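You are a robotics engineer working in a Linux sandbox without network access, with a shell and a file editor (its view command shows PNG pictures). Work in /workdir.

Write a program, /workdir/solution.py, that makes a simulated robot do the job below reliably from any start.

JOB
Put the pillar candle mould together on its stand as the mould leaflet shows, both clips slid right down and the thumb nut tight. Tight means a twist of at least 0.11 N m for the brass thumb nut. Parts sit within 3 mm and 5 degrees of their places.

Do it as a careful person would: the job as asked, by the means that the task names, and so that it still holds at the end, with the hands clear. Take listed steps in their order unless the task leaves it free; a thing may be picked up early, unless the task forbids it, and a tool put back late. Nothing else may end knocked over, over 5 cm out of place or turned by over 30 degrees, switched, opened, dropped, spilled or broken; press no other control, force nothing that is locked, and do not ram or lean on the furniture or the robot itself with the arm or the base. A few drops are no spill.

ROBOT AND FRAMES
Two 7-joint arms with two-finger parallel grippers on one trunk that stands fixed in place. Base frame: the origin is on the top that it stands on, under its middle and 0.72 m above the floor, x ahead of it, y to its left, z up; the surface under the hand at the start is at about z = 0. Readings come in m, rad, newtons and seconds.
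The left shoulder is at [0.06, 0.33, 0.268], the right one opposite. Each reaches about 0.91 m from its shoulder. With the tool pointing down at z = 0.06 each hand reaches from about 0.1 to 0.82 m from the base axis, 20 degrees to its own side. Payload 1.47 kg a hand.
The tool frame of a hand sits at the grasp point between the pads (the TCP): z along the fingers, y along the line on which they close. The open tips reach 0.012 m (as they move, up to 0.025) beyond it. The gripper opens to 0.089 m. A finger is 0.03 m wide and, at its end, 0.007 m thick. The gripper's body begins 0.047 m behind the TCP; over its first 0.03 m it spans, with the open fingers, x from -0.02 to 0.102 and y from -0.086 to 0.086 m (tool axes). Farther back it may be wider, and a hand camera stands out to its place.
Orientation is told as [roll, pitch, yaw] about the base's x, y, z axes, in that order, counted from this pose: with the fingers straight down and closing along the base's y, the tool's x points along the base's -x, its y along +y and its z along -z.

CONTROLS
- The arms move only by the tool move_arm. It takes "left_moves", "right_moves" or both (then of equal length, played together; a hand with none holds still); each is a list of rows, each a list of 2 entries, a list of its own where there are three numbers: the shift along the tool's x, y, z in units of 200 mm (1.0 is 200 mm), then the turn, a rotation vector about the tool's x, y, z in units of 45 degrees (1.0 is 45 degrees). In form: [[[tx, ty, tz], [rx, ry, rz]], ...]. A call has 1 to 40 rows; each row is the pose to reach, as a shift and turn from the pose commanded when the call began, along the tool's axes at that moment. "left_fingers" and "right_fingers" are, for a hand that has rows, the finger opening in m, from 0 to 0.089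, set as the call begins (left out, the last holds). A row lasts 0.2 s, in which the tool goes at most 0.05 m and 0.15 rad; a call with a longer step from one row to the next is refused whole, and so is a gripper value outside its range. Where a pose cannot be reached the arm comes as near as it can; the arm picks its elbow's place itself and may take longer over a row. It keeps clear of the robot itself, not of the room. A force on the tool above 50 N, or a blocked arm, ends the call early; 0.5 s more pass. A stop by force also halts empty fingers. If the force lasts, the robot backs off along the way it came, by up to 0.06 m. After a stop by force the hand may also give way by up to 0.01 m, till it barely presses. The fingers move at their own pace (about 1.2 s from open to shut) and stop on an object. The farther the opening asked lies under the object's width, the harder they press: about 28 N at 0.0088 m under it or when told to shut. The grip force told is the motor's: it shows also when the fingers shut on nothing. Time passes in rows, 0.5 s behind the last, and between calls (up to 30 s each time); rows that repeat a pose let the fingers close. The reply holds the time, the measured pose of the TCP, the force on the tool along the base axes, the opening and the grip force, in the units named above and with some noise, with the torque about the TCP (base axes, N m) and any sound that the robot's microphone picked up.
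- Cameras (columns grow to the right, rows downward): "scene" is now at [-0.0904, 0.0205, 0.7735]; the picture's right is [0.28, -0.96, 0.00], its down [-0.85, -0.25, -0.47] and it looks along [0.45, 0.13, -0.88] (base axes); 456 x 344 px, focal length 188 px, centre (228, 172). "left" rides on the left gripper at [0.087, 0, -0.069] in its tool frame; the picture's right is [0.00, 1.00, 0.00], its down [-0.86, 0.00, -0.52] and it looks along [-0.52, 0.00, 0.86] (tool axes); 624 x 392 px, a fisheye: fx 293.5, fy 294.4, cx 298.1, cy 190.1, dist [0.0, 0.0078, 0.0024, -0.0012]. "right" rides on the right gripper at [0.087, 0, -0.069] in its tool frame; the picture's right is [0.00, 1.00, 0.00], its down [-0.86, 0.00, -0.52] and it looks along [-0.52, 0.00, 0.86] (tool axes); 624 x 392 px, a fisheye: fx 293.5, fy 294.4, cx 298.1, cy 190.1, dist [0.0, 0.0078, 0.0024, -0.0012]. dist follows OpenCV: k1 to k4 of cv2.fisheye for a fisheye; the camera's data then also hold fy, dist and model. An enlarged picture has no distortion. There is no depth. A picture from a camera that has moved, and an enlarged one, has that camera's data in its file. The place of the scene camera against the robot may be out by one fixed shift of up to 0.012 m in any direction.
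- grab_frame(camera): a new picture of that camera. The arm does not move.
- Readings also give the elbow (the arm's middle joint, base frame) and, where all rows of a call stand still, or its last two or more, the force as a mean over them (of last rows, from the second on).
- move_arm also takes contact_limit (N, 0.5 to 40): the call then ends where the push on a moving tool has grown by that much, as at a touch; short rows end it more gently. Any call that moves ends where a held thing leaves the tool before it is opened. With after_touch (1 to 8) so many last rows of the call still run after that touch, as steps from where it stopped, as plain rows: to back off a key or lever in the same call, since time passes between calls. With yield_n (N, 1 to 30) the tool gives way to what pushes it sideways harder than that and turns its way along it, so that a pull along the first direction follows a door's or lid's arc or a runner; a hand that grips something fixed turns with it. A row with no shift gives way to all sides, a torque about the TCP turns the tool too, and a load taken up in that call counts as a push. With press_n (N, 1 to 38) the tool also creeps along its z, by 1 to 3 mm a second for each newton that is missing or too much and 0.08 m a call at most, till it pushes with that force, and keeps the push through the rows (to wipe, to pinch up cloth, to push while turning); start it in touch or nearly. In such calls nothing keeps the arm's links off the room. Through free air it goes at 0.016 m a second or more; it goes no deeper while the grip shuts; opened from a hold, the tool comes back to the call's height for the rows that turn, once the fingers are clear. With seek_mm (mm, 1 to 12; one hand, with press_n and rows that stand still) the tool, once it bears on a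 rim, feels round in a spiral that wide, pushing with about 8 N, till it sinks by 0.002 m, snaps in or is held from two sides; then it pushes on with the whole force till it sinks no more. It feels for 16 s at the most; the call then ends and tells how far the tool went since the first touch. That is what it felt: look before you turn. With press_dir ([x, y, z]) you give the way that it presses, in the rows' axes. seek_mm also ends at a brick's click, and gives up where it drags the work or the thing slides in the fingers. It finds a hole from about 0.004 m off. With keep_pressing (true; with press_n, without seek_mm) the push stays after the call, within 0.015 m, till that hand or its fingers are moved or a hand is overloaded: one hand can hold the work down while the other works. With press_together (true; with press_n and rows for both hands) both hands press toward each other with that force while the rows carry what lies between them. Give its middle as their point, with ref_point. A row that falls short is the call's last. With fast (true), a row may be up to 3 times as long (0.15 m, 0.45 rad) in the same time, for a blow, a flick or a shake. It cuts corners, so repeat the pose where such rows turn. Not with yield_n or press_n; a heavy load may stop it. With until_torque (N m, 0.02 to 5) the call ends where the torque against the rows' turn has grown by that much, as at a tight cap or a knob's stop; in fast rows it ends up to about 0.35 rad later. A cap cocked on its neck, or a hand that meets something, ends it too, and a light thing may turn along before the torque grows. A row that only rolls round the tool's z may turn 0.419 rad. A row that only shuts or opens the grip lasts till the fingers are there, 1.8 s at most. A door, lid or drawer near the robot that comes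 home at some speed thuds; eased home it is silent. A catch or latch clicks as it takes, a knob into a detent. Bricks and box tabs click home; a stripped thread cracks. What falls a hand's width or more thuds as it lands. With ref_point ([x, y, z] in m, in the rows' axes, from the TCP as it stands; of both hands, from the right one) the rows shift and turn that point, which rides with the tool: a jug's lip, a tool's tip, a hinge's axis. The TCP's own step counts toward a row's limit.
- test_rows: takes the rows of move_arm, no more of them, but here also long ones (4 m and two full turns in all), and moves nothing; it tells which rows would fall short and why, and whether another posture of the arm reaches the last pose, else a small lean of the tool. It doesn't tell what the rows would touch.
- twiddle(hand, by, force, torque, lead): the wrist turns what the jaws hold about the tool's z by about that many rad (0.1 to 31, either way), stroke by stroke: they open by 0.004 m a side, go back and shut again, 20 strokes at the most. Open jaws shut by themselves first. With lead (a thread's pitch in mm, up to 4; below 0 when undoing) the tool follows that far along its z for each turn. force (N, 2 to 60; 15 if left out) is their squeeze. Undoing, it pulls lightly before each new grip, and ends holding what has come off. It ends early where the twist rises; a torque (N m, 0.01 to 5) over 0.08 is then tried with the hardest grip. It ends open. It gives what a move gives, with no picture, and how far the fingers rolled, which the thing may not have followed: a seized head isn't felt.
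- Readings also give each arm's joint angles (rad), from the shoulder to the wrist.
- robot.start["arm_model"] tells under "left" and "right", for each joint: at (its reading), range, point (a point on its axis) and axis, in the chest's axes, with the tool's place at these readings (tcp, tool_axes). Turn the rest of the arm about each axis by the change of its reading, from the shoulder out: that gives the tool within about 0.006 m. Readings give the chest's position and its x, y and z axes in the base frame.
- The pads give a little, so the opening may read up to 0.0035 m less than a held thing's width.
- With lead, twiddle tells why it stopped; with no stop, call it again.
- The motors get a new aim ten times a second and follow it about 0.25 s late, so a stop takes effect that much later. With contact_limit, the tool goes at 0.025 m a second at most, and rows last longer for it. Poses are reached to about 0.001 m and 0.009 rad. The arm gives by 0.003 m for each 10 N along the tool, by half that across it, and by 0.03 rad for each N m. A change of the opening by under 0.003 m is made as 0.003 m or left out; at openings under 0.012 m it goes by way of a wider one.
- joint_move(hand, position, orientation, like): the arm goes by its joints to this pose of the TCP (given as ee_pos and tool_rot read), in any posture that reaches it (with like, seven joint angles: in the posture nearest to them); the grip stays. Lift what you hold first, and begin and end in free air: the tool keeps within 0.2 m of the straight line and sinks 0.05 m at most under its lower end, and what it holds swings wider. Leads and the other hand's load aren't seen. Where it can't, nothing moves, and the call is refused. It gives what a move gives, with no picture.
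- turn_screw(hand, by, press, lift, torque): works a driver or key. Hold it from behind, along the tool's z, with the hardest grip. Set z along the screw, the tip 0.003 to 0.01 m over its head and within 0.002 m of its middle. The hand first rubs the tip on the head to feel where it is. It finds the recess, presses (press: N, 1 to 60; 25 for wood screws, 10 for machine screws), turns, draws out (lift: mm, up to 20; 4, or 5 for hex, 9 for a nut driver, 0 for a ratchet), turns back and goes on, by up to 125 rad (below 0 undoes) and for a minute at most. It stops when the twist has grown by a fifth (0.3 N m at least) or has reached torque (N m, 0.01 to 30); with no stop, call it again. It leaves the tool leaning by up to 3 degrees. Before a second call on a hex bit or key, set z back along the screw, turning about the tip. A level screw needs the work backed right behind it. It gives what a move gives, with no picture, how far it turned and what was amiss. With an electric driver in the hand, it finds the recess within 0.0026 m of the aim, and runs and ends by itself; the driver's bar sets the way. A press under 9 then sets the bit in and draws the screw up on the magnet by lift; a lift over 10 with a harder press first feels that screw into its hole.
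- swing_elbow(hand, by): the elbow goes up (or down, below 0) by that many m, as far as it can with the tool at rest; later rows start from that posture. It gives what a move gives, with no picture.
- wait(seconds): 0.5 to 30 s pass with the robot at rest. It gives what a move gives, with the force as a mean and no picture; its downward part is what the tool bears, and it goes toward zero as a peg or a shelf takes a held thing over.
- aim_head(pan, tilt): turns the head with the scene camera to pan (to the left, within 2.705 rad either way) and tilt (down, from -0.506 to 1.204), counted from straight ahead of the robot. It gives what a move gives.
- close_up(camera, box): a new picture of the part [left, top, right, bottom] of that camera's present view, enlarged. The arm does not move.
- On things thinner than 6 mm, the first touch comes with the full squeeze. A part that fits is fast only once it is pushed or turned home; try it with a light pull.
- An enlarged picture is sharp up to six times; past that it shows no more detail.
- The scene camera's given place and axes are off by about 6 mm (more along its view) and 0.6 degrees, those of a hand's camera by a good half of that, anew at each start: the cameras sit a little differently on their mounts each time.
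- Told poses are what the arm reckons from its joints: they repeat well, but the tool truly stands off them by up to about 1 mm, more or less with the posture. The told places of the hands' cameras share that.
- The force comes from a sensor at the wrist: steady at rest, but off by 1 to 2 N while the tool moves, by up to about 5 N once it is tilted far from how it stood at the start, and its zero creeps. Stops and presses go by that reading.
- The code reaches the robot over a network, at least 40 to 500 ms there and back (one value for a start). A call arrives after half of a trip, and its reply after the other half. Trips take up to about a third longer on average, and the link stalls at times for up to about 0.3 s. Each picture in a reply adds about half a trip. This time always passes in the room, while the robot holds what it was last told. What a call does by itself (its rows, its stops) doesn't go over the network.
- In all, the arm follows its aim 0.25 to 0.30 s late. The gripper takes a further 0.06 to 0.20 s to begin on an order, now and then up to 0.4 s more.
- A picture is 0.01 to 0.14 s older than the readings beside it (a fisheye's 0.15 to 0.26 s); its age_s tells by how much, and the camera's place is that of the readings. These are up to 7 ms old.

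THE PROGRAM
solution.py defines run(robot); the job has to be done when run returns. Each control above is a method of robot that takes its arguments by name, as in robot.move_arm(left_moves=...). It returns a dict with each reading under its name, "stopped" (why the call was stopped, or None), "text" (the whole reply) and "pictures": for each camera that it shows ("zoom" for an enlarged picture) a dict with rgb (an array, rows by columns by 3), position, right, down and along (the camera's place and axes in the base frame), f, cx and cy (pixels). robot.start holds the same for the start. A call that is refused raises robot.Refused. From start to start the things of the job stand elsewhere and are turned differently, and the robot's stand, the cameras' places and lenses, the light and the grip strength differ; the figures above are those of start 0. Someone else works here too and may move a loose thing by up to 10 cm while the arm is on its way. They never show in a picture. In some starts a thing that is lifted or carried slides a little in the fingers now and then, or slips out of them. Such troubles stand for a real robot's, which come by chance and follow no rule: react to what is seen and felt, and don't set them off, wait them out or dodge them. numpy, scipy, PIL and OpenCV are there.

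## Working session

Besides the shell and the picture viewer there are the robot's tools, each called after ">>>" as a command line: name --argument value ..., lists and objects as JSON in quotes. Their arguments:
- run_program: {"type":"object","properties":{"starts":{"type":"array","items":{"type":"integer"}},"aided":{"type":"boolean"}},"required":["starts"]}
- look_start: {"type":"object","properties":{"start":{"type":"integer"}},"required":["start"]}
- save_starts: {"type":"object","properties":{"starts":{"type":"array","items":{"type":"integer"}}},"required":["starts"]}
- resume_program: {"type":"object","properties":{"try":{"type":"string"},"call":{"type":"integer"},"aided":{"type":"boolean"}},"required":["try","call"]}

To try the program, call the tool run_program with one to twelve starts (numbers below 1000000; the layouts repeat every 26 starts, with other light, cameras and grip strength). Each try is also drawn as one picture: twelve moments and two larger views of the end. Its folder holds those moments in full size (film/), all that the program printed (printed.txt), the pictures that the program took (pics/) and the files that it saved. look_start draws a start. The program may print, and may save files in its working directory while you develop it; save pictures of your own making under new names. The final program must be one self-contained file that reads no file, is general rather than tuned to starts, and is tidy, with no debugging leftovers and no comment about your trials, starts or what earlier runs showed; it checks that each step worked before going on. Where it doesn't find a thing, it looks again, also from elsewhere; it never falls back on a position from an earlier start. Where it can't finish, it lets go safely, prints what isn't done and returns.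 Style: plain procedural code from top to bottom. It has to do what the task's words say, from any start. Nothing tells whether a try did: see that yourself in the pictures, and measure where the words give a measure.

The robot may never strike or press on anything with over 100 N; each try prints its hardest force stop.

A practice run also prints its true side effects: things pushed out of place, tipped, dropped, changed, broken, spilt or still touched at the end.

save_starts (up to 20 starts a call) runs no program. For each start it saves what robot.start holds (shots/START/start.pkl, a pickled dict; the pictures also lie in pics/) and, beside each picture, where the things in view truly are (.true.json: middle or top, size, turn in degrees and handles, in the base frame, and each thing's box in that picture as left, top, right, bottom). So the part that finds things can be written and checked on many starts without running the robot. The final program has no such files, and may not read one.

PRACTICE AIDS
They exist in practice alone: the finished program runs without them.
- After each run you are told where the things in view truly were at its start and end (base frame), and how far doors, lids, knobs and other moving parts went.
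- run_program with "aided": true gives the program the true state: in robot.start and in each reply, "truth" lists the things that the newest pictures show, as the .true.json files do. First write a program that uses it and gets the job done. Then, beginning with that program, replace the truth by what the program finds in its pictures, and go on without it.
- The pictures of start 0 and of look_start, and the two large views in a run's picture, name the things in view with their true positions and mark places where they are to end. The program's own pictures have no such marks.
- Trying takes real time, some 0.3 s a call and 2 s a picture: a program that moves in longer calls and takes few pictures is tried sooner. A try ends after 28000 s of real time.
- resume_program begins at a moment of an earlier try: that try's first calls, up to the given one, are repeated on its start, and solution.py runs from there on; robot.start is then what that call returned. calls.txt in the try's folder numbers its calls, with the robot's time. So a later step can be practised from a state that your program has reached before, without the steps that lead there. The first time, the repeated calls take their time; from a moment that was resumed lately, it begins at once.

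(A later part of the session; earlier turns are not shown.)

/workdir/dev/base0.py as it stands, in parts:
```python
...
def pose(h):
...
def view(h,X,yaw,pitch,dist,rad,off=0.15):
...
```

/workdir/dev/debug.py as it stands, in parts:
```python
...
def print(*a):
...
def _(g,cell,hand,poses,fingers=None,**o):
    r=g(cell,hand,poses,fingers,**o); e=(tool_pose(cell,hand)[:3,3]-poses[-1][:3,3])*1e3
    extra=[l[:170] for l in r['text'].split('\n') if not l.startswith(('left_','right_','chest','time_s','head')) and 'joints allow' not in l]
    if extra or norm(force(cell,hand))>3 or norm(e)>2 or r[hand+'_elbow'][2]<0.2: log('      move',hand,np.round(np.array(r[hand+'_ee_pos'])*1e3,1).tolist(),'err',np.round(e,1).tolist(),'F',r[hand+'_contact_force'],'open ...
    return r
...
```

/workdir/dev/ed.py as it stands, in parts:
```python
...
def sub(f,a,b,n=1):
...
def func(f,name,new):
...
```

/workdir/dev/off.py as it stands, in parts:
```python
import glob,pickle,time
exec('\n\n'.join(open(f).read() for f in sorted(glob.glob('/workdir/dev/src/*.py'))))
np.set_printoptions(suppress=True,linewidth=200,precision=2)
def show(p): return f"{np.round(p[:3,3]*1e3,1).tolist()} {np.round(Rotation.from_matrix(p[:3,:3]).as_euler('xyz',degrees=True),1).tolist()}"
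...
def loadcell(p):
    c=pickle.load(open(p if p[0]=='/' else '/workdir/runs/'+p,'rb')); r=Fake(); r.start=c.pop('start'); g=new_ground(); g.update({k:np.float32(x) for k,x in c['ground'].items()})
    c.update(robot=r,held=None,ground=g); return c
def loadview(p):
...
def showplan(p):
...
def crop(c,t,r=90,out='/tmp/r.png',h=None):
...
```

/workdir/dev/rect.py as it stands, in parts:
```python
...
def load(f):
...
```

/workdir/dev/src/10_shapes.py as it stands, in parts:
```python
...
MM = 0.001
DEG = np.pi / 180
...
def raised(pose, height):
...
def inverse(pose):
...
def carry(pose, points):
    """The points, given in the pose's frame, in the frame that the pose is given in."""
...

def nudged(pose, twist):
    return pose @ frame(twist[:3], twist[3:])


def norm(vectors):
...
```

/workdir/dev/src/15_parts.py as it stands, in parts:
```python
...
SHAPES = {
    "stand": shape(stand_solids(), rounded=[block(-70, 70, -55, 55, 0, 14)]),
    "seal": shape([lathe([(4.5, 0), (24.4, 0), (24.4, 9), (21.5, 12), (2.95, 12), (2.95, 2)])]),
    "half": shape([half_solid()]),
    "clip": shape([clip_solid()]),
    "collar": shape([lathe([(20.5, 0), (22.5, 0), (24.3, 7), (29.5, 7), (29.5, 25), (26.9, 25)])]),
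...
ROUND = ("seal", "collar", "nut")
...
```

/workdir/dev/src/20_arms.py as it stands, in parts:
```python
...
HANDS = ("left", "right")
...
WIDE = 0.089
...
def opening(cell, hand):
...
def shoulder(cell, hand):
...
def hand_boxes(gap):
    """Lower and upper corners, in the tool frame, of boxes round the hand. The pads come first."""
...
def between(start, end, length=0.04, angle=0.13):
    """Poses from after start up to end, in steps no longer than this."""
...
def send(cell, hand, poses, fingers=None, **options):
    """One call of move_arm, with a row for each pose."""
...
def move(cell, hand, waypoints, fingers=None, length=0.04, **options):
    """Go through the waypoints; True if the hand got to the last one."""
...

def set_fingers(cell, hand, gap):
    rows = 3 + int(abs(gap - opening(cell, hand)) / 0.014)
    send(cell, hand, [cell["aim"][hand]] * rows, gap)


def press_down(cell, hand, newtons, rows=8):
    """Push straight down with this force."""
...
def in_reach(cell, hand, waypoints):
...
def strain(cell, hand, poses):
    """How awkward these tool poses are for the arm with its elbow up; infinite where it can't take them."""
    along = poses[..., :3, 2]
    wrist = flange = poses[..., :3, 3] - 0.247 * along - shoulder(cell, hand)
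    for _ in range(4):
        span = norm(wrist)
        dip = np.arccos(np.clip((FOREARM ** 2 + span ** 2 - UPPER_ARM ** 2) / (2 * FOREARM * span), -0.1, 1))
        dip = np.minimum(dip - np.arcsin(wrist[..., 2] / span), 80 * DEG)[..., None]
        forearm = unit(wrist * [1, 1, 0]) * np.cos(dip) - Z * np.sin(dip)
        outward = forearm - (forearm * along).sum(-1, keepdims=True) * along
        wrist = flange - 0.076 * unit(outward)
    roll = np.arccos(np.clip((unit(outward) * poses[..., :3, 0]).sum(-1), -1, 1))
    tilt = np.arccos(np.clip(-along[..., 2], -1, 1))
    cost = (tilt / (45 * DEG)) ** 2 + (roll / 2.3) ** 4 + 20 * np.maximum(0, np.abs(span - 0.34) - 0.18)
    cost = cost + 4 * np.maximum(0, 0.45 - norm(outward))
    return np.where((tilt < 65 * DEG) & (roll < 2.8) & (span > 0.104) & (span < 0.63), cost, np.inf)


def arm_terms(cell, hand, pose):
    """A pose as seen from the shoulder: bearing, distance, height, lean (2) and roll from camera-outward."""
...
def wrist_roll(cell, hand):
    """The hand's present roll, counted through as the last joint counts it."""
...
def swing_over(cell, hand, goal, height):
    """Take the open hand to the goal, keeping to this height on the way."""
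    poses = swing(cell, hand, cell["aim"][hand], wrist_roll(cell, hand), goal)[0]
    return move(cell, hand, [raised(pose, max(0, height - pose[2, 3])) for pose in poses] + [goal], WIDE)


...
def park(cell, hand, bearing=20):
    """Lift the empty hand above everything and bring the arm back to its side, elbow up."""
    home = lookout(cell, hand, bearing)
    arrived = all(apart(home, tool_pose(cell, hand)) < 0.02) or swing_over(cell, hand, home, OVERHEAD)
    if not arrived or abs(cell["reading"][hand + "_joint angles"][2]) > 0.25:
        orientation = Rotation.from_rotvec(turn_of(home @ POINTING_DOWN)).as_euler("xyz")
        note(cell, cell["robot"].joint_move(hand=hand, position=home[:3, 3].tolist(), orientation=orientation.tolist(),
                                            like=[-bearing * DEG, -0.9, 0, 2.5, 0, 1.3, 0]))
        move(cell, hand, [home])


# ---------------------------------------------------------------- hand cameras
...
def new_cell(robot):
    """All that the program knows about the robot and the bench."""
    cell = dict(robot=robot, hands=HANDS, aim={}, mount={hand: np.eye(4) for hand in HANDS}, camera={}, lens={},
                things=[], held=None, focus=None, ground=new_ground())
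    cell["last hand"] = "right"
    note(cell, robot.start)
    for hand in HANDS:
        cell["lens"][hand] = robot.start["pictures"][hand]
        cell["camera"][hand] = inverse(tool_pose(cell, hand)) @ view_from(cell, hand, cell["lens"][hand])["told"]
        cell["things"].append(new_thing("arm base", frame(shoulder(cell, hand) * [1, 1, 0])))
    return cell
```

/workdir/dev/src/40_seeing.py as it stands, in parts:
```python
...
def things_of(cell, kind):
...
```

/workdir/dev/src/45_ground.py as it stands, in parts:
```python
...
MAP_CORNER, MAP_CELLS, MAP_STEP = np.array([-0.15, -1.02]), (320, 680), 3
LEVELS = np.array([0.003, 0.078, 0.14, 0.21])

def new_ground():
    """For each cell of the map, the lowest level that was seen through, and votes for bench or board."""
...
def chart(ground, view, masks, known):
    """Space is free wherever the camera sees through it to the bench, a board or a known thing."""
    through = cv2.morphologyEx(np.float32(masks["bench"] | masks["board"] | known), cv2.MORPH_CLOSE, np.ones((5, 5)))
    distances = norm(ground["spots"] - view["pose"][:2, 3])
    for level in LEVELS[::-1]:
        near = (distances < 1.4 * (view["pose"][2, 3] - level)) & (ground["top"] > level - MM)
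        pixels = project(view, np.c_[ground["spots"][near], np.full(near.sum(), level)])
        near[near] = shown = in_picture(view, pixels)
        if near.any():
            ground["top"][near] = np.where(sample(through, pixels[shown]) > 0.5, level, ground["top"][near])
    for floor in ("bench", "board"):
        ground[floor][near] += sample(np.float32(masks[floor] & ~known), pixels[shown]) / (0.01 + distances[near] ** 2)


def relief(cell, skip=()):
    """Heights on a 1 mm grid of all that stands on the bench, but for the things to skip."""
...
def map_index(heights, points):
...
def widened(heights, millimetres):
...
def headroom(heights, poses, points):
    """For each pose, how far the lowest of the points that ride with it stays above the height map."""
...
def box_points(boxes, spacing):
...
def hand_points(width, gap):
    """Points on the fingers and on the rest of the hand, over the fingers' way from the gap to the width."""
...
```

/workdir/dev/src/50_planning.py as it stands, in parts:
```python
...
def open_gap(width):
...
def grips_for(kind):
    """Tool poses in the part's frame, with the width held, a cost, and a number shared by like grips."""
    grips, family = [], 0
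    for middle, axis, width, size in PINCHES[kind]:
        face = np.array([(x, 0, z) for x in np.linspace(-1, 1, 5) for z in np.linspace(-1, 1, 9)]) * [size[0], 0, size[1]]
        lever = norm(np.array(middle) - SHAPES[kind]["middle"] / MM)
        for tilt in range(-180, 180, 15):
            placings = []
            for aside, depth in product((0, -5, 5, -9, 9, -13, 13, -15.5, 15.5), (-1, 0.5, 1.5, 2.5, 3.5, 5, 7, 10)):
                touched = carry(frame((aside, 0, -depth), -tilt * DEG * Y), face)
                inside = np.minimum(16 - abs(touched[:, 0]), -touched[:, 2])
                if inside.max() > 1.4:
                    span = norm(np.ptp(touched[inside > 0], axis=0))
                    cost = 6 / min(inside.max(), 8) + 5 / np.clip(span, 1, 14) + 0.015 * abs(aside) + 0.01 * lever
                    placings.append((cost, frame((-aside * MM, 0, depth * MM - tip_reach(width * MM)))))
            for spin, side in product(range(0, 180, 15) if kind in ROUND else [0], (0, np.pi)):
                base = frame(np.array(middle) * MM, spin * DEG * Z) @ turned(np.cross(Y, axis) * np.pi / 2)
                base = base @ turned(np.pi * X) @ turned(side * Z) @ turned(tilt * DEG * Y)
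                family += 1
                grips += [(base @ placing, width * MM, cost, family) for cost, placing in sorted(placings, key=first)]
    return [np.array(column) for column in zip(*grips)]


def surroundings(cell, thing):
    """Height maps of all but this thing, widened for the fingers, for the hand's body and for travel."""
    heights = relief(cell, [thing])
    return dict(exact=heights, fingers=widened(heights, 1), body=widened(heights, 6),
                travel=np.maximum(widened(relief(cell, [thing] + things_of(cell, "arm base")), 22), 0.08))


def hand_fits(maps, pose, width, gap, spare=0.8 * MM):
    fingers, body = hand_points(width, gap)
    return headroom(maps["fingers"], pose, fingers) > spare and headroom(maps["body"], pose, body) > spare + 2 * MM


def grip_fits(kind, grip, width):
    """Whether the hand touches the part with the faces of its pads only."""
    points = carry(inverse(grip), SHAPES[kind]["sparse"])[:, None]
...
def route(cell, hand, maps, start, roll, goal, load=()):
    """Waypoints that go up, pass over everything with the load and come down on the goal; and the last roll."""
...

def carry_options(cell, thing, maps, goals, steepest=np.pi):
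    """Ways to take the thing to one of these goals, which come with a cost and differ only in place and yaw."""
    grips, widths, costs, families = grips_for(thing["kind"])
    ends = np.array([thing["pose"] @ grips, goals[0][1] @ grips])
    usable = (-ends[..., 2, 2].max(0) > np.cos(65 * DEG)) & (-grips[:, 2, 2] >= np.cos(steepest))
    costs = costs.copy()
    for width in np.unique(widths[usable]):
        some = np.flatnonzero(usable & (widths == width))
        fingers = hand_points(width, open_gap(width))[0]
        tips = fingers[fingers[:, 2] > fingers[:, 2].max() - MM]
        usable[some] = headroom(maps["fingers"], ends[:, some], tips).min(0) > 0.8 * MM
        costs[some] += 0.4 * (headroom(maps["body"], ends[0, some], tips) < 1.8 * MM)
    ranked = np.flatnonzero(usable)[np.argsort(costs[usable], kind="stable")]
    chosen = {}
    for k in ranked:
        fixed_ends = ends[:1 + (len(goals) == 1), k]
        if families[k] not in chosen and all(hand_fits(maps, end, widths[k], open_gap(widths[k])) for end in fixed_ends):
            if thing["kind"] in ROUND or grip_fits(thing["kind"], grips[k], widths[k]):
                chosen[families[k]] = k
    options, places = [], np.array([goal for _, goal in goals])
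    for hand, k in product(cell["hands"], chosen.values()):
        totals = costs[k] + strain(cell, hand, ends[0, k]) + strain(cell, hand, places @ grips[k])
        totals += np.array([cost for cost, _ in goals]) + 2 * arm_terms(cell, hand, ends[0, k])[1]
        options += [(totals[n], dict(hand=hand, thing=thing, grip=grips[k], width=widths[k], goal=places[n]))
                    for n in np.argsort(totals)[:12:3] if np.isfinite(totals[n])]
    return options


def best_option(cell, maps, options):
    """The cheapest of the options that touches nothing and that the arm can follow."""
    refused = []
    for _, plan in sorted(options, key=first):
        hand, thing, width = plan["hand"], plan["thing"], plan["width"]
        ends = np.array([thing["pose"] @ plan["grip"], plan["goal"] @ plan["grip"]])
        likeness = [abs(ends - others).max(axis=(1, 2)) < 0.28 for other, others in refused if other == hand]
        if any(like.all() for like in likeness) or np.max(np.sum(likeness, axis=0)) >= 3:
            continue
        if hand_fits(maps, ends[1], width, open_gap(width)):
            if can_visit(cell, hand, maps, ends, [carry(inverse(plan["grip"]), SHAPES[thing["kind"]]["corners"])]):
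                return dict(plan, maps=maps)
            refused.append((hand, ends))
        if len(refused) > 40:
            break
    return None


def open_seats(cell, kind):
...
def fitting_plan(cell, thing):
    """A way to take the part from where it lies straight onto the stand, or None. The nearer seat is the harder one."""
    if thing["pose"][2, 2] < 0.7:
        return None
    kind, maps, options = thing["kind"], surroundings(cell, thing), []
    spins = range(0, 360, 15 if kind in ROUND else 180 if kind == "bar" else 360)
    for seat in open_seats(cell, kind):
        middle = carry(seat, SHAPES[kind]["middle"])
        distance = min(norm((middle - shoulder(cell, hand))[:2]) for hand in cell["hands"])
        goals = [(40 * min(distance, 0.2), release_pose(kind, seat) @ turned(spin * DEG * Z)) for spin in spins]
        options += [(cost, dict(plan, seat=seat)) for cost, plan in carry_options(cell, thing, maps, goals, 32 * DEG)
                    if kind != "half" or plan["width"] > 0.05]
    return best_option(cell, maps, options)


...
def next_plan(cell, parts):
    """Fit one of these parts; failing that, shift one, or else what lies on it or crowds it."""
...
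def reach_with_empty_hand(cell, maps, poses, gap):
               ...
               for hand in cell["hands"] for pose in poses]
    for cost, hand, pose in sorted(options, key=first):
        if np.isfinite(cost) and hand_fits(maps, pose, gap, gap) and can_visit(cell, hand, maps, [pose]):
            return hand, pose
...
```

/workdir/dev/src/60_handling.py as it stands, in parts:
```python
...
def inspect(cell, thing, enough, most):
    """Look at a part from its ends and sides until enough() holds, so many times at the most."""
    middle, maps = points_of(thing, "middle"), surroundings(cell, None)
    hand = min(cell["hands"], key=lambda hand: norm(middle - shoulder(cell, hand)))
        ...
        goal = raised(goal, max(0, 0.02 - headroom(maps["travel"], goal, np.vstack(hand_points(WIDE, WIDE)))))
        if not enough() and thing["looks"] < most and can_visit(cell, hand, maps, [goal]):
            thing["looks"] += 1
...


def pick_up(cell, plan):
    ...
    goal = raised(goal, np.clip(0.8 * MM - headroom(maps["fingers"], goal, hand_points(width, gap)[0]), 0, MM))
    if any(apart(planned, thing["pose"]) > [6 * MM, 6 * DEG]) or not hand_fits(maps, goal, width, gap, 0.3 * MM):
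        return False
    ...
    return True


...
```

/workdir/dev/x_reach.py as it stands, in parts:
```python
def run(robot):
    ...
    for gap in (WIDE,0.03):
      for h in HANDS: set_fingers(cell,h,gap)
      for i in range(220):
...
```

```bash
cd /workdir/dev
cat > /tmp/e1.py <<'E'
import sys; sys.path.insert(0,'/workdir/dev')
from ed import *
sub('10','''def nudged(pose, twist):''','''def alike(poses, pose, tolerance):
    return (abs(poses - pose) * [1, 1, 1, 5]).max(axis=(-1, -2)) < tolerance


def nudged(pose, twist):''')
sub('20','(span > 0.104)','(span > 0.107)')
func('20','set_fingers','''
def set_fingers(cell, hand, gap):
    way = abs(gap - opening(cell, hand))
    if way > MM:
        send(cell, hand, [cell["aim"][hand]] * (3 + int(way / 0.014)), gap)
''')
sub('20','''"""Take the open hand to the goal, keeping to this height on the way."""''','''"""Take the empty hand to the goal, keeping to this height on the way."""''')
sub('20','''for pose in poses] + [goal], WIDE)''','''for pose in poses] + [goal])''')
sub('20','''        move(cell, hand, [home])
''','''        move(cell, hand, [home])
    set_fingers(cell, hand, WIDE)
''')
sub('20','''"""Lift the empty hand above everything and bring the arm back to its side, elbow up."""''','''"""Lift the empty hand above everything, bring the arm back to its side, elbow up, and open the fingers."""''')
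sub('20','things=[], held=None, focus=None, ground=new_ground())','things=[], held=None, focus=None, failures=[], ground=new_ground())')
sub('50','for tilt in range(-180, 180, 15):','for tilt in [*range(-180, 180, 15), -22, 22]:')
func('50','surroundings','''
def surroundings(cell, thing):
    """Height maps of all but this thing, widened for the fingers, for the hand's body and for travel.

    The robot keeps its hands some way off the bases of its arms, so these count wider than they are.
    """
    heights = relief(cell, [thing])
    barred = np.zeros_like(heights)
    for hand, (radius, height) in product(HANDS, ((86, 0.095), (73, 0.4))):
        cv2.circle(barred, np.array(map_index(heights, shoulder(cell, hand)))[::-1].tolist(), radius, height, -1)
    return dict(exact=heights, fingers=np.maximum(widened(heights, 1), barred),
                body=np.maximum(widened(heights, 6), barred),
                travel=np.maximum(widened(relief(cell, [thing] + things_of(cell, "arm base")), 22), 0.08))
''')
func('50','hand_fits','''
def hand_fits(maps, pose, width, gap):
    """Whether the hand has room to spare at this pose."""
    fingers, body = hand_points(width, gap)
    return headroom(maps["fingers"], pose, fingers) > 0.8 * MM and headroom(maps["body"], pose, body) > 2.8 * MM


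def hand_room(maps, pose, width):
    """How far the hand, gripping or open for this width, stays above what is under it."""
    return headroom(maps["exact"], pose, np.vstack(hand_points(width, open_gap(width))))
''')
func('50','can_visit','''
def can_visit(cell, hand, maps, goals, gap, load=()):
    """Whether the arm can go to these poses in turn; it carries the load from the first one on.

    The robot judges by the present opening, so empty fingers are first set to the gap.
    """
    start, roll, rows = cell["aim"][hand], wrist_roll(cell, hand), []
    for goal in goals:
        waypoints, roll = route(cell, hand, maps, start, roll, goal, load if rows or cell["held"] else ())
        descent = between(waypoints[-2], goal)
        if not np.isfinite(strain(cell, hand, np.array(waypoints[2:] + descent))).all():
            return False
        start, rows = goal, rows + waypoints[:-2:2] + waypoints[-2:-1] + descent
    if not cell["held"]:
        set_fingers(cell, hand, gap)
    return in_reach(cell, hand, rows)
''')
func('50','carry_options','''
def carry_options(cell, thing, maps, goals, steepest=np.pi):
    """Ways to take the thing to one of these goals, which come with a cost and differ only in place and yaw."""
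    grips, widths, costs, families = grips_for(thing["kind"])
    goal_costs, places = (np.array(column) for column in zip(*goals))
    ends = np.array([thing["pose"] @ grips, places[0] @ grips])
    fixed_ends = ends[:1 + (len(goals) == 1)]
    usable = (-ends[..., 2, 2].max(0) > np.cos(65 * DEG)) & (-grips[:, 2, 2] >= np.cos(steepest))
    costs = costs + sum(1.5 * alike(ends[0], pose, 0.3) for pose in cell["failures"])
    for width in np.unique(widths[usable]):
        some = np.flatnonzero(usable & (widths == width))
        fingers = hand_points(width, open_gap(width))[0]
        tips = fingers[fingers[:, 2] > fingers[:, 2].max() - MM]
        usable[some] = headroom(maps["fingers"], ends[:, some], tips).min(0) > 0.8 * MM
        costs[some] += 0.4 * (headroom(maps["body"], ends[0, some], tips) < 1.8 * MM)

    @cache
    def fits(k):
        roomy = all(hand_fits(maps, end, widths[k], open_gap(widths[k])) for end in fixed_ends[:, k])
        return roomy and (thing["kind"] in ROUND or grip_fits(thing["kind"], grips[k], widths[k]))

    options = []
    for hand in cell["hands"]:
        some = np.flatnonzero(usable & np.isfinite(strain(cell, hand, fixed_ends)).all(0))
        chosen = {}
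        for k in some[np.argsort(costs[some], kind="stable")]:
            if families[k] not in chosen and fits(k):
                chosen[families[k]] = k
        for k in chosen.values():
            totals = costs[k] + strain(cell, hand, ends[0, k]) + 2 * arm_terms(cell, hand, ends[0, k])[1]
            totals = totals + goal_costs + strain(cell, hand, places @ grips[k])
            options += [(totals[n], dict(hand=hand, thing=thing, grip=grips[k], width=widths[k], goal=places[n]))
                        for n in np.argsort(totals)[:12:3] if np.isfinite(totals[n])]
    return options
''')
func('50','best_option','''
def best_option(cell, maps, options):
    """The cheapest of the options that touches nothing and that the arm can follow."""
    refused = []
    for _, plan in sorted(options, key=first):
        hand, thing, width, gap = plan["hand"], plan["thing"], plan["width"], open_gap(plan["width"])
        ends = np.array([thing["pose"] @ plan["grip"], plan["goal"] @ plan["grip"]])
        strikes = np.max(sum(alike(ends, others, 0.1) for other, others in refused if other == hand))
        if strikes < 2 and len(refused) < 60 and hand_fits(maps, ends[1], width, gap):
            if can_visit(cell, hand, maps, ends, gap, [carry(inverse(plan["grip"]), SHAPES[thing["kind"]]["corners"])]):
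                return dict(plan, maps=maps)
            refused.append((hand, ends))
    return None
''')
sub('50','goals, 32 * DEG)','goals, 47 * DEG)')
sub('50','can_visit(cell, hand, maps, [pose])','can_visit(cell, hand, maps, [pose], gap)')
E
python3 /tmp/e1.py && cat >> off.py <<'E'
def set_fingers(*a): pass
E
cat > /tmp/t.py <<'E'
exec(open('/workdir/dev/off.py').read())
for p,k in (('022_start7/cell174.pkl','clip'),('022_start7/cell105.pkl','half'),('022_start7/cell79.pkl','half'),('022_start7/cell36.pkl','seal'),('022_start1/cell342.pkl','nut'),('022_start15/cell130.pkl','half')):
    c=loadcell(p); c['failures']=[]; t=time.time(); parts=[t for t in things_of(c,k) if t['loose']]
    pl=next_plan(c,parts); print(p,k,'%.1fs'%(time.time()-t),pl and ('seat' in pl,pl['thing']['kind'])); showplan(pl)
E
python3 /tmp/t.py
```

```text
022_start7/cell174.pkl clip 2.4s (False, 'clip')
right w 19 grip [0.0, 0.0, 59.5] [180.0, 0.0, 0.0] goal [-4.5, -754.5, 0.0] [0.0, 0.0, -15.0] tilts [0, 0]
022_start7/cell105.pkl half 6.0s (False, 'half')
right w 5 grip [-47.0, 2.9, 81.6] [180.0, 0.0, 0.0] goal [420.5, -118.7, 0.0] [0.0, 0.0, -30.0] tilts [1, 0]
022_start7/cell79.pkl half 3.4s (True, 'half')
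right w 80 grip [0.0, -1.6, 82.1] [180.0, 22.0, -90.0] goal [184.8, -389.8, 15.5] [-3.0, 0.0, 90.1] tilts [22, 19]
022_start7/cell36.pkl seal 1.2s (True, 'seal')
right w 49 grip [-4.8, -1.3, 24.8] [180.0, 0.0, 15.0] goal [185.0, -389.8, 128.6] [0.0, 0.0, -14.9] tilts [14, 0]
022_start1/cell342.pkl nut 1.0s (True, 'nut')
left w 26 grip [5.5, 3.2, 29.5] [180.0, 15.0, 30.0] goal [184.3, 10.7, 126.2] [0.0, 0.0, -104.9] tilts [15, 15]
022_start15/cell130.pkl half 1.1s None
NONE
```

```bash
cd /workdir/dev && cat >> off.py <<'E'
def why(c,t,hand,goal=None,wsel=None):
    maps=surroundings(c,t); G,W,C,F=grips_for(t['kind']); E=(t['pose'] if goal is None else goal)@G; S=strain(c,hand,E); out=[]
    for k in np.flatnonzero(np.isfinite(S)):
        if wsel and not wsel(G[k],W[k]): continue
        f,b=hand_points(W[k],open_gap(W[k])); q=carry(E[k],np.vstack([f,b])); r=norm(q[:,:2]-shoulder(c,hand)[:2])-np.where(q[:,2]<.095,.086,.073)
        e=min(headroom(widen1(maps),E[k],f)-.8*MM,headroom(maps['w6'],E[k],b)-2.8*MM)
        out.append((min(r.min(),0)+min(e,0),round(r.min()*1e3,1),round(e*1e3,1),round(W[k]*1e3),show(G[k]),round(C[k],1),round(S[k],1)))
    for o in sorted(out,key=lambda o:(-o[0],o[5]+o[6]))[:8]: print('  base %s room %s w%s %s cost %s strain %s'%o[1:])
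def widen1(m):
    if 'w1' not in m: m['w1']=widened(m['exact'],1); m['w6']=widened(m['exact'],6)
    return m['w1']
E
sed -i "s/c.update(robot=r,held=None,ground=g)/c.setdefault('failures',[]); c.update(robot=r,held=None,ground=g)/" off.py
cat > /tmp/t.py <<'E'
exec(open('/workdir/dev/off.py').read())
c=loadcell('022_start7/cell174.pkl'); t=[t for t in things_of(c,'clip') if t['loose']][0]; print('clip seat'); why(c,t,'right',open_seats(c,'clip')[0],lambda g,w:w>.015)
print('clip seat +12'); why(c,t,'right',raised(open_seats(c,'clip')[0],.012))
c=loadcell('022_start1/cell342.pkl'); t=[t for t in things_of(c,'nut') if t['loose']][0]; print('nut'); why(c,t,'right')
c=loadcell('022_start15/cell130.pkl'); t=[t for t in things_of(c,'half') if t['loose']][0]; print('half'); why(c,t,'left'); crop(c,t)
E
python3 /tmp/t.py
```

```text
clip seat
  base -3.2 room -0.2 w19 [-1.7, 0.0, 89.0] [-180.0, 30.0, -180.0] cost 1.6 strain 0.6
  base -3.2 room -0.2 w19 [-1.7, 0.0, 89.0] [180.0, -30.0, 0.0] cost 1.6 strain 2.0
  base -3.6 room 1.5 w19 [-1.0, 0.0, 87.7] [-180.0, 30.0, -180.0] cost 1.6 strain 0.6
  base -3.6 room 1.5 w19 [-1.0, 0.0, 87.7] [180.0, -30.0, 0.0] cost 1.6 strain 2.0
  base -3.8 room 0.6 w19 [-0.5, 0.0, 86.8] [-180.0, 30.0, -180.0] cost 1.6 strain 0.7
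  base -3.8 room 0.6 w19 [-0.5, 0.0, 86.8] [180.0, -30.0, 0.0] cost 1.6 strain 2.0
  base -4.1 room -0.2 w19 [0.0, 0.0, 86.0] [-180.0, 30.0, -180.0] cost 1.6 strain 0.7
  base -4.1 room -0.2 w19 [0.0, 0.0, 86.0] [180.0, -30.0, 0.0] cost 1.6 strain 2.0
clip seat +12
  base 9.7 room -0.2 w12 [0.0, -15.5, 85.9] [180.0, 0.0, -90.0] cost 1.7 strain 0.8
  base 3.2 room -0.2 w12 [0.0, -9.0, 85.9] [180.0, 0.0, -90.0] cost 1.5 strain 0.9
  base 7.2 room -0.2 w12 [0.0, -13.0, 85.9] [180.0, 0.0, -90.0] cost 1.6 strain 0.8
  base 9.1 room -0.4 w12 [0.0, 8.3, 89.0] [180.0, 15.0, -90.0] cost 1.7 strain 0.2
  base 23.4 room -0.5 w12 [0.0, 4.7, 89.8] [180.0, 22.0, -90.0] cost 1.8 strain 0.2
  base 25.4 room -0.6 w12 [0.0, 0.5, 90.2] [180.0, 30.0, -90.0] cost 1.9 strain 0.4
  base 30.6 room -0.9 w12 [0.0, -7.4, 89.3] [180.0, 45.0, -90.0] cost 1.8 strain 1.0
  base 11.5 room -1.0 w12 [0.0, 5.9, 88.4] [180.0, 15.0, -90.0] cost 1.6 strain 0.1
nut
  base 0.5 room 1.2 w26 [6.1, 6.1, 30.9] [180.0, 30.0, 45.0] cost 3.2 strain 0.4
  base 2.5 room 0.8 w26 [8.4, 4.8, 30.0] [180.0, 22.0, 30.0] cost 3.0 strain 0.7
  base 3.7 room 0.8 w26 [6.8, 6.8, 30.0] [180.0, 22.0, 45.0] cost 3.0 strain 0.7
  base 11.6 room 0.3 w26 [10.9, 10.9, 28.6] [180.0, 15.0, 45.0] cost 3.0 strain 1.0
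  base 4.3 room 0.3 w26 [14.9, 4.0, 28.6] [180.0, 15.0, 15.0] cost 3.0 strain 1.1
  base 6.6 room 1.4 w26 [10.0, 5.8, 29.7] [180.0, 15.0, 30.0] cost 3.0 strain 1.1
  base 10.5 room 0.3 w26 [13.3, 7.7, 28.6] [180.0, 15.0, 30.0] cost 3.0 strain 1.1
  base 7.8 room 1.4 w26 [8.1, 8.1, 29.7] [180.0, 15.0, 45.0] cost 3.0 strain 1.1
half
  base -0.4 room -10.0 w80 [-0.0, 10.6, -10.5] [0.0, -60.0, 90.0] cost 2.1 strain 2.5
  base -0.4 room -10.0 w80 [-0.0, 10.6, -10.5] [-0.0, 60.0, -90.0] cost 2.1 strain 0.4
  base 15.9 room -11.0 w80 [4.4, 43.2, 40.0] [-90.0, -0.0, -165.0] cost 4.1 strain 0.9
  base 11.6 room -11.2 w80 [8.7, 42.8, 40.0] [-90.0, -0.0, -165.0] cost 3.3 strain 1.0
  base -3.2 room -8.0 w80 [-0.0, 12.6, -7.0] [0.0, -60.0, 90.0] cost 2.0 strain 2.5
  base -3.2 room -8.0 w80 [-0.0, 12.6, -7.0] [-0.0, 60.0, -90.0] cost 2.0 strain 0.5
  base 8.9 room -11.5 w80 [11.4, 42.5, 40.0] [-90.0, -0.0, -165.0] cost 3.5 strain 1.1
  base -6.0 room -6.1 w80 [-0.0, 14.6, -3.5] [0.0, -60.0, 90.0] cost 2.0 strain 2.5
```

View /tmp/r.png

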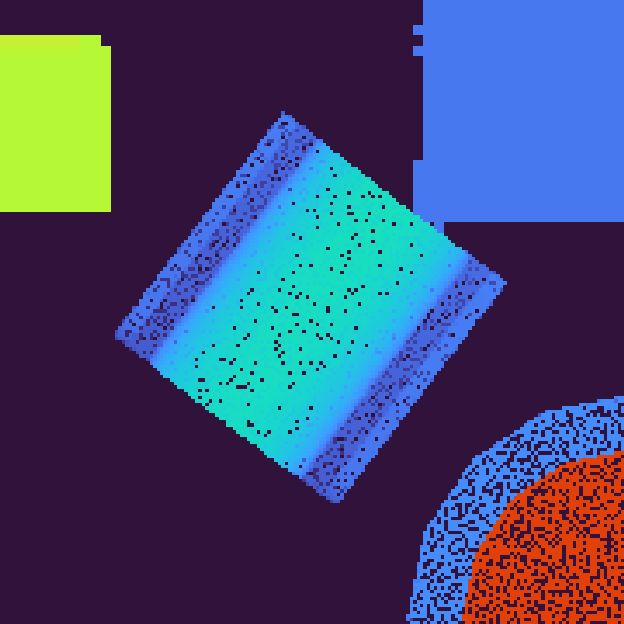

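```bash
cd /workdir/dev && cat > /tmp/t.py <<'E'
exec(open('/workdir/dev/off.py').read())
c=loadcell('022_start15/cell130.pkl'); t=[t for t in things_of(c,'half') if t['loose']][0]
maps=surroundings(c,t); G,W,C,F=grips_for('half'); E=t['pose']@G; S=strain(c,'left',E)
ks=[k for k in range(len(G)) if abs(G[k][2,1])>.9 and np.isfinite(S[k])]
k=min(ks,key=lambda k:C[k]+S[k]); print(show(G[k]),show(E[k]),C[k],S[k]); f,b=hand_points(W[k],open_gap(W[k]))
h=relief(c)
for pts,m in ((f,'fingers'),(b,'body')):
    q=carry(E[k],pts); e=q[:,2]-maps[m][map_index(h,q)]; j=e.argmin(); print(m,e[j]*1e3,pts[j]*1e3,q[j]*1e3)
    h[map_index(h,q[e<0.002])]=.28
crop(c,t,140,h=h)
E
python3 /tmp/t.py
```

```text
[-2.7, 29.7, 40.0] [-90.0, 0.0, -150.0] [150.4, 425.2, 30.4] [178.9, 30.1, 52.0] 1.2166488677454899 0.44886900623630316
fingers 7.927711619672671 [ 8.   51.5  15.43] [190.98 393.12  13.93]
body -59.79240587695394 [112.    -4.67 -66.  ] [225.62 531.34  31.21]
```

View /tmp/r.png

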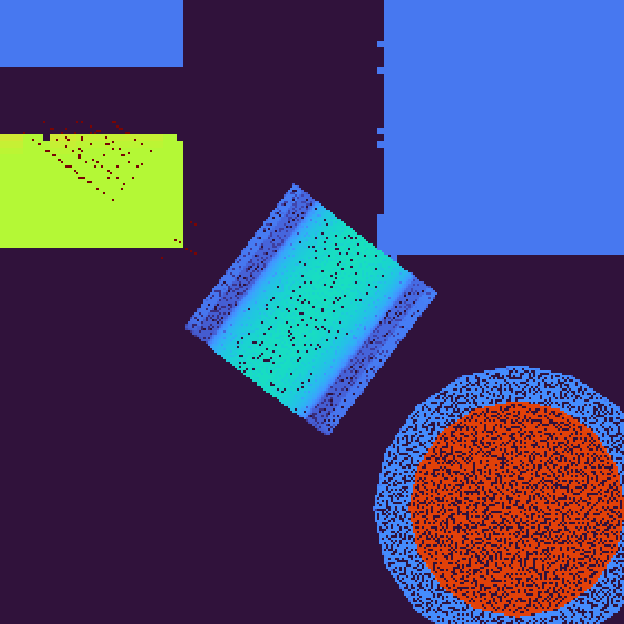

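```bash
cd /workdir && python3 - <<'E'
import json,glob
seen=set()
for s in (15,7,3):
  for f in glob.glob(f'shots/{s}/pics/*.true.json'):
    for t in json.load(open(f))['things']:
        if any(k in t['name'] for k in('wick','stick','leaflet','board')) and (t['name'],s*('leaf' in t['name'])) not in seen: seen.add((t['name'],s*('leaf' in t['name']))); print(s,t['name'],t['centre'],t['size'],t['yaw'],t['tilt'])
E
ls runs/022_start15/pics | grep left.png | head -70 | tr '\n' ' '; grep -n "look_from" runs/022_start15/log.txt | head -12
```

```text
15 mould leaflet [0.537, -0.274, 0.133] [0.42, 0.193, 0.265] -86.0 0
15 mould clip board [0.259, -0.258, 0.012] [0.21, 0.17, 0.024] -86.0 0
15 mould shell board [0.26, 0.285, 0.003] [0.21, 0.17, 0.006] -90.0 0
7 drilled craft stick [0.27, 0.148, 0.015] [0.018, 0.114, 0.002] -90.0 0
7 stick board [0.27, 0.22, 0.007] [0.18, 0.125, 0.014] -90.0 0
7 sticky-footed wick [0.15, 0.151, 0.037] [0.015, 0.015, 0.067] 0.0 0
3 mould leaflet [0.543, -0.354, 0.133] [0.42, 0.193, 0.265] -89.0 0
000_left.png 065_left.png 074_left.png 077_left.png 173_left.png 177_left.png 181_left.png 209_left.png 213_left.png 218_left.png 246_left.png 250_left.png 254_left.png 282_left.png 286_left.png 290_left.png 318_left.png 322_left.png 326_left.png 1:[3]   look_from right (-55, 0.27)
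7:[32]   look_from right (-55, 0.27)
13:[40]   look_from right (-10, 0.27)
15:[44]   look_from right (35, 0.27)
16:[48]   look_from left (-55, 0.27)
21:[55]   look_from left (-10, 0.27)
22:[58]   look_from left (35, 0.27)
82:[141]   look_from left (-55, 0.27)
85:[145]   look_from left (-10, 0.27)
87:[149]   look_from left (35, 0.27)
88:[153]   look_from right (-55, 0.27)
91:[158]   look_from right (-10, 0.27)
```

```bash
cd /workdir/dev && cat > /tmp/e1.py <<'E'
import sys; sys.path.insert(0,'/workdir/dev')
from ed import *
sub('50','for tilt in [*range(-180, 180, 15), -22, 22]:','for tilt in range(-180, 180, 5):')
sub('45','LEVELS = np.array([0.003, 0.078,','LEVELS = np.array([0.003, 0.074,')
sub('45','''    through = cv2.morphologyEx(np.float32(masks["bench"] | masks["board"] | known), cv2.MORPH_CLOSE, np.ones((5, 5)))
    distances = norm(ground["spots"] - view["pose"][:2, 3])
    for level in LEVELS[::-1]:
''','''    distances = norm(ground["spots"] - view["pose"][:2, 3])
    for level in LEVELS[::-1]:
        through = masks["bench"] | masks["board"] | known | (masks["wood"] & (level > LEVELS[0]))
        through = cv2.morphologyEx(np.float32(through), cv2.MORPH_CLOSE, np.ones((5, 5)))
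''')
sub('50','''        fingers = hand_points(width, open_gap(width))[0]
        tips = fingers[fingers[:, 2] > fingers[:, 2].max() - MM]
        usable[some] = headroom(maps["fingers"], ends[:, some], tips).min(0) > 0.8 * MM
''','''        fingers = hand_points(width, open_gap(width))[0]
        tips = fingers[fingers[:, 2] > fingers[:, 2].max() - MM]
        corners = box_points(hand_boxes(open_gap(width))[10:], 1)
        usable[some] = headroom(maps["fingers"], ends[:, some], np.vstack([tips, corners])).min(0) > 0.8 * MM
''')
E
python3 /tmp/e1.py
cat > /tmp/t.py <<'E'
exec(open('/workdir/dev/off.py').read())
for p,k in (('022_start7/cell174.pkl','clip'),('022_start7/cell105.pkl','half'),('022_start7/cell79.pkl','half'),('022_start7/cell36.pkl','seal'),('022_start1/cell342.pkl','nut'),('022_start15/cell130.pkl','half')):
    c=loadcell(p); g=c['ground']['top']; g[(g>.07)&(g<.15)]=.074; t=time.time(); parts=[t for t in things_of(c,k) if t['loose']]
    pl=next_plan(c,parts); print(p,k,'%.1fs'%(time.time()-t),pl and ('seat' in pl,pl['thing']['kind'])); showplan(pl)
c=loadcell('022_start7/cell174.pkl'); t=[t for t in things_of(c,'clip') if t['loose']][0]; print('clip seat'); why(c,t,'right',open_seats(c,'clip')[0],lambda g,w:w>.015)
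E
python3 /tmp/t.py
```

```text
022_start7/cell174.pkl clip 4.8s (False, 'clip')
right w 19 grip [2.3, 0.0, 60.9] [180.0, 5.0, 0.0] goal [-4.5, -754.5, 0.0] [0.0, 0.0, -15.0] tilts [5, 5]
022_start7/cell105.pkl half 12.8s (False, 'half')
right w 5 grip [-47.0, 2.9, 81.6] [180.0, 0.0, 0.0] goal [420.5, -118.7, 0.0] [0.0, 0.0, -30.0] tilts [1, 0]
022_start7/cell79.pkl half 6.3s (True, 'half')
right w 80 grip [0.0, -2.1, 81.8] [180.0, 25.0, -90.0] goal [184.8, -389.8, 15.5] [-3.0, 0.0, 90.1] tilts [25, 22]
022_start7/cell36.pkl seal 3.0s (True, 'seal')
right w 49 grip [-4.8, -1.3, 24.8] [180.0, 0.0, 15.0] goal [185.0, -389.8, 128.6] [0.0, 0.0, -14.9] tilts [14, 0]
022_start1/cell342.pkl nut 2.8s (True, 'nut')
left w 26 grip [5.5, 3.2, 29.5] [180.0, 15.0, 30.0] goal [184.3, 10.7, 126.2] [0.0, 0.0, -104.9] tilts [15, 15]
022_start15/cell130.pkl half 2.7s (False, 'half')
left w 80 grip [-10.7, 33.7, 40.0] [-90.0, 0.0, -170.0] goal [107.5, 733.5, -0.2] [90.0, 0.0, -90.0] tilts [10, 10]
clip seat
  base -2.0 room -0.1 w19 [-1.4, 0.0, 89.0] [-180.0, 35.0, -180.0] cost 1.7 strain 0.6
  base -2.0 room -0.1 w19 [-1.4, 0.0, 89.0] [180.0, -35.0, 0.0] cost 1.7 strain 2.2
  base -2.3 room -0.9 w19 [-0.8, 0.0, 88.1] [-180.0, 35.0, -180.0] cost 1.6 strain 0.6
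  base -2.3 room -0.9 w19 [-0.8, 0.0, 88.1] [180.0, -35.0, 0.0] cost 1.6 strain 2.2
  base -3.2 room -0.2 w19 [-1.7, 0.0, 89.0] [-180.0, 30.0, -180.0] cost 1.6 strain 0.6
  base -3.2 room -0.2 w19 [-1.7, 0.0, 89.0] [180.0, -30.0, 0.0] cost 1.6 strain 2.0
  base -3.6 room 1.5 w19 [-1.0, 0.0, 87.7] [-180.0, 30.0, -180.0] cost 1.6 strain 0.6
  base -3.6 room 1.5 w19 [-1.0, 0.0, 87.7] [180.0, -30.0, 0.0] cost 1.6 strain 2.0
```

```bash
cd /workdir && for r in runs/01[6-9]_* runs/022_*; do [ -f $r/log.txt ] && awk -v r=$r '/ADVANCE/{k=$3} /lower_into/{l=1} /ADVANCE|pick_up/{l=0} k=="clip" && l && /move/{match($0,/err \[[^]]*\] F \[[^]]*\]/); s=substr($0,RSTART,RLENGTH); match($0,/\{[^}]*\}/); print r, s, substr($0,RSTART,RLENGTH)}' $r/log.txt; done | sed 's/runs.//; s/_start/_/; s/contact_limit/cl/' | head -70
```

```text
016_16 err [0.5, 0.3, 10.0] F [-0.4, 0.2, 0.5] {'cl': 7}
016_16 err [-0.4, -0.1, 9.9] F [-0.2, 0.5, 0.2] {'cl': 7}
016_16 err [0.8, 1.0, -0.5] F [-3.3, -5.0, 15.2] {'press_n': 15.0}
016_16 err [-0.4, -0.4, -6.0] F [-0.2, 0.8, -0.5] {}
016_16 err [0.4, 1.2, 0.4] F [-2.9, -3.7, 15.7] {'press_n': 15.0}
016_16 err [-0.0, 0.5, -5.3] F [-0.3, 0.3, -0.2] {}
017_0 err [1.2, 1.2, -1.0] F [-3.8, -4.1, 14.9] {'press_n': 15.0}
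017_0 err [0.6, 0.9, 1.7] F [0.0, 0.2, -0.3] {}
017_0 err [-0.2, 0.7, -0.0] F [-1.9, -2.3, 13.2] {'press_n': 15.0}
017_0 err [0.0, 0.0, 0.0] F [-0.8, 0.4, 5.2] {}
017_0 err [0.4, 1.3, 2.0] F [0.2, 0.1, 0.0] {}
017_5 err [1.1, 1.0, -1.4] F [-4.1, -4.3, 14.7] {'press_n': 15.0}
017_5 err [1.6, -0.6, -1.1] F [-0.7, 0.3, -0.2] {}
017_5 err [0.0, 1.8, -0.2] F [-3.2, -2.3, 12.6] {'press_n': 15.0}
017_5 err [-0.2, -0.2, 0.0] F [0.0, -0.7, 4.5] {}
017_5 err [-1.2, -1.2, -1.9] F [-0.9, 0.1, 0.2] {}
017_5 err [2.8, -0.7, -3.0] F [-0.5, 0.0, 0.0] {}
018_21 err [1.0, 1.1, -1.4] F [-2.3, -3.8, 13.1] {'press_n': 15.0}
018_21 err [-0.4, -0.2, 0.2] F [0.5, -0.1, 4.0] {}
018_21 err [-1.1, -0.9, -1.9] F [-0.9, 0.1, 0.3] {}
018_21 err [-3.1, -0.9, 0.6] F [-0.7, 0.1, 0.2] {}
018_21 err [0.6, 0.5, 0.2] F [-2.3, -1.4, 13.0] {'press_n': 15.0}
018_21 err [-0.5, -0.2, 0.1] F [0.4, 0.0, 3.5] {}
018_21 err [-3.4, -0.5, 0.3] F [-0.6, 0.0, 0.2] {}
018_22 err [0.8, 0.7, -0.4] F [-0.5, -3.9, 13.4] {'press_n': 15.0}
018_22 err [-0.5, -1.6, 0.1] F [0.2, 0.0, 3.5] {}
018_22 err [-2.1, 0.1, 0.7] F [0.0, 0.6, 0.4] {}
018_22 err [0.6, -0.3, -0.8] F [0.0, 4.4, 14.8] {'press_n': 15.0}
018_22 err [-0.4, 1.6, 0.2] F [1.1, -0.9, 3.1] {}
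022_1 err [0.8, 2.0, -1.3] F [-0.9, -2.6, 14.1] {'press_n': 15.0}
022_1 err [-0.4, -0.4, 0.0] F [0.7, 0.8, 4.3] {}
022_1 err [-0.5, -2.2, -1.4] F [0.2, 0.0, 0.3] {}
022_1 err [0.9, -1.4, -2.2] F [-1.7, 6.1, 12.6] {'press_n': 15.0}
022_1 err [-0.2, 0.7, -0.2] F [1.5, 1.9, 3.7] {}
022_1 err [-0.7, 1.7, -2.2] F [0.1, 1.1, -0.2] {}
022_1 err [0.5, 1.5, -2.6] F [0.0, 0.7, -0.3] {}
022_14 err [0.0, 1.3, -1.0] F [-3.0, -1.9, 14.3] {'press_n': 15.0}
022_14 err [-2.0, -1.4, -1.2] F [0.0, 0.3, 0.8] {}
022_14 err [1.7, 0.0, -1.4] F [-0.2, 0.6, 0.0] {}
022_14 err [-0.3, 1.0, -0.0] F [-1.5, -2.1, 13.2] {'press_n': 15.0}
022_17 err [0.9, -0.8, 0.4] F [-3.7, 0.4, 13.7] {'press_n': 15.0}
022_17 err [-0.9, -0.2, -0.2] F [1.0, -0.1, 3.8] {}
022_17 err [-1.8, 0.5, -2.5] F [-0.2, -0.1, 0.2] {}
022_17 err [1.3, -1.2, 0.3] F [-4.2, 3.3, 14.7] {'press_n': 15.0}
022_7 err [-0.1, -1.7, 0.2] F [-1.3, 2.3, 14.4] {'press_n': 15.0}
022_7 err [0.0, 0.7, 0.0] F [0.5, -0.8, 3.2] {}
022_7 err [-0.5, 1.6, -1.4] F [-0.1, -0.3, 0.1] {}
```

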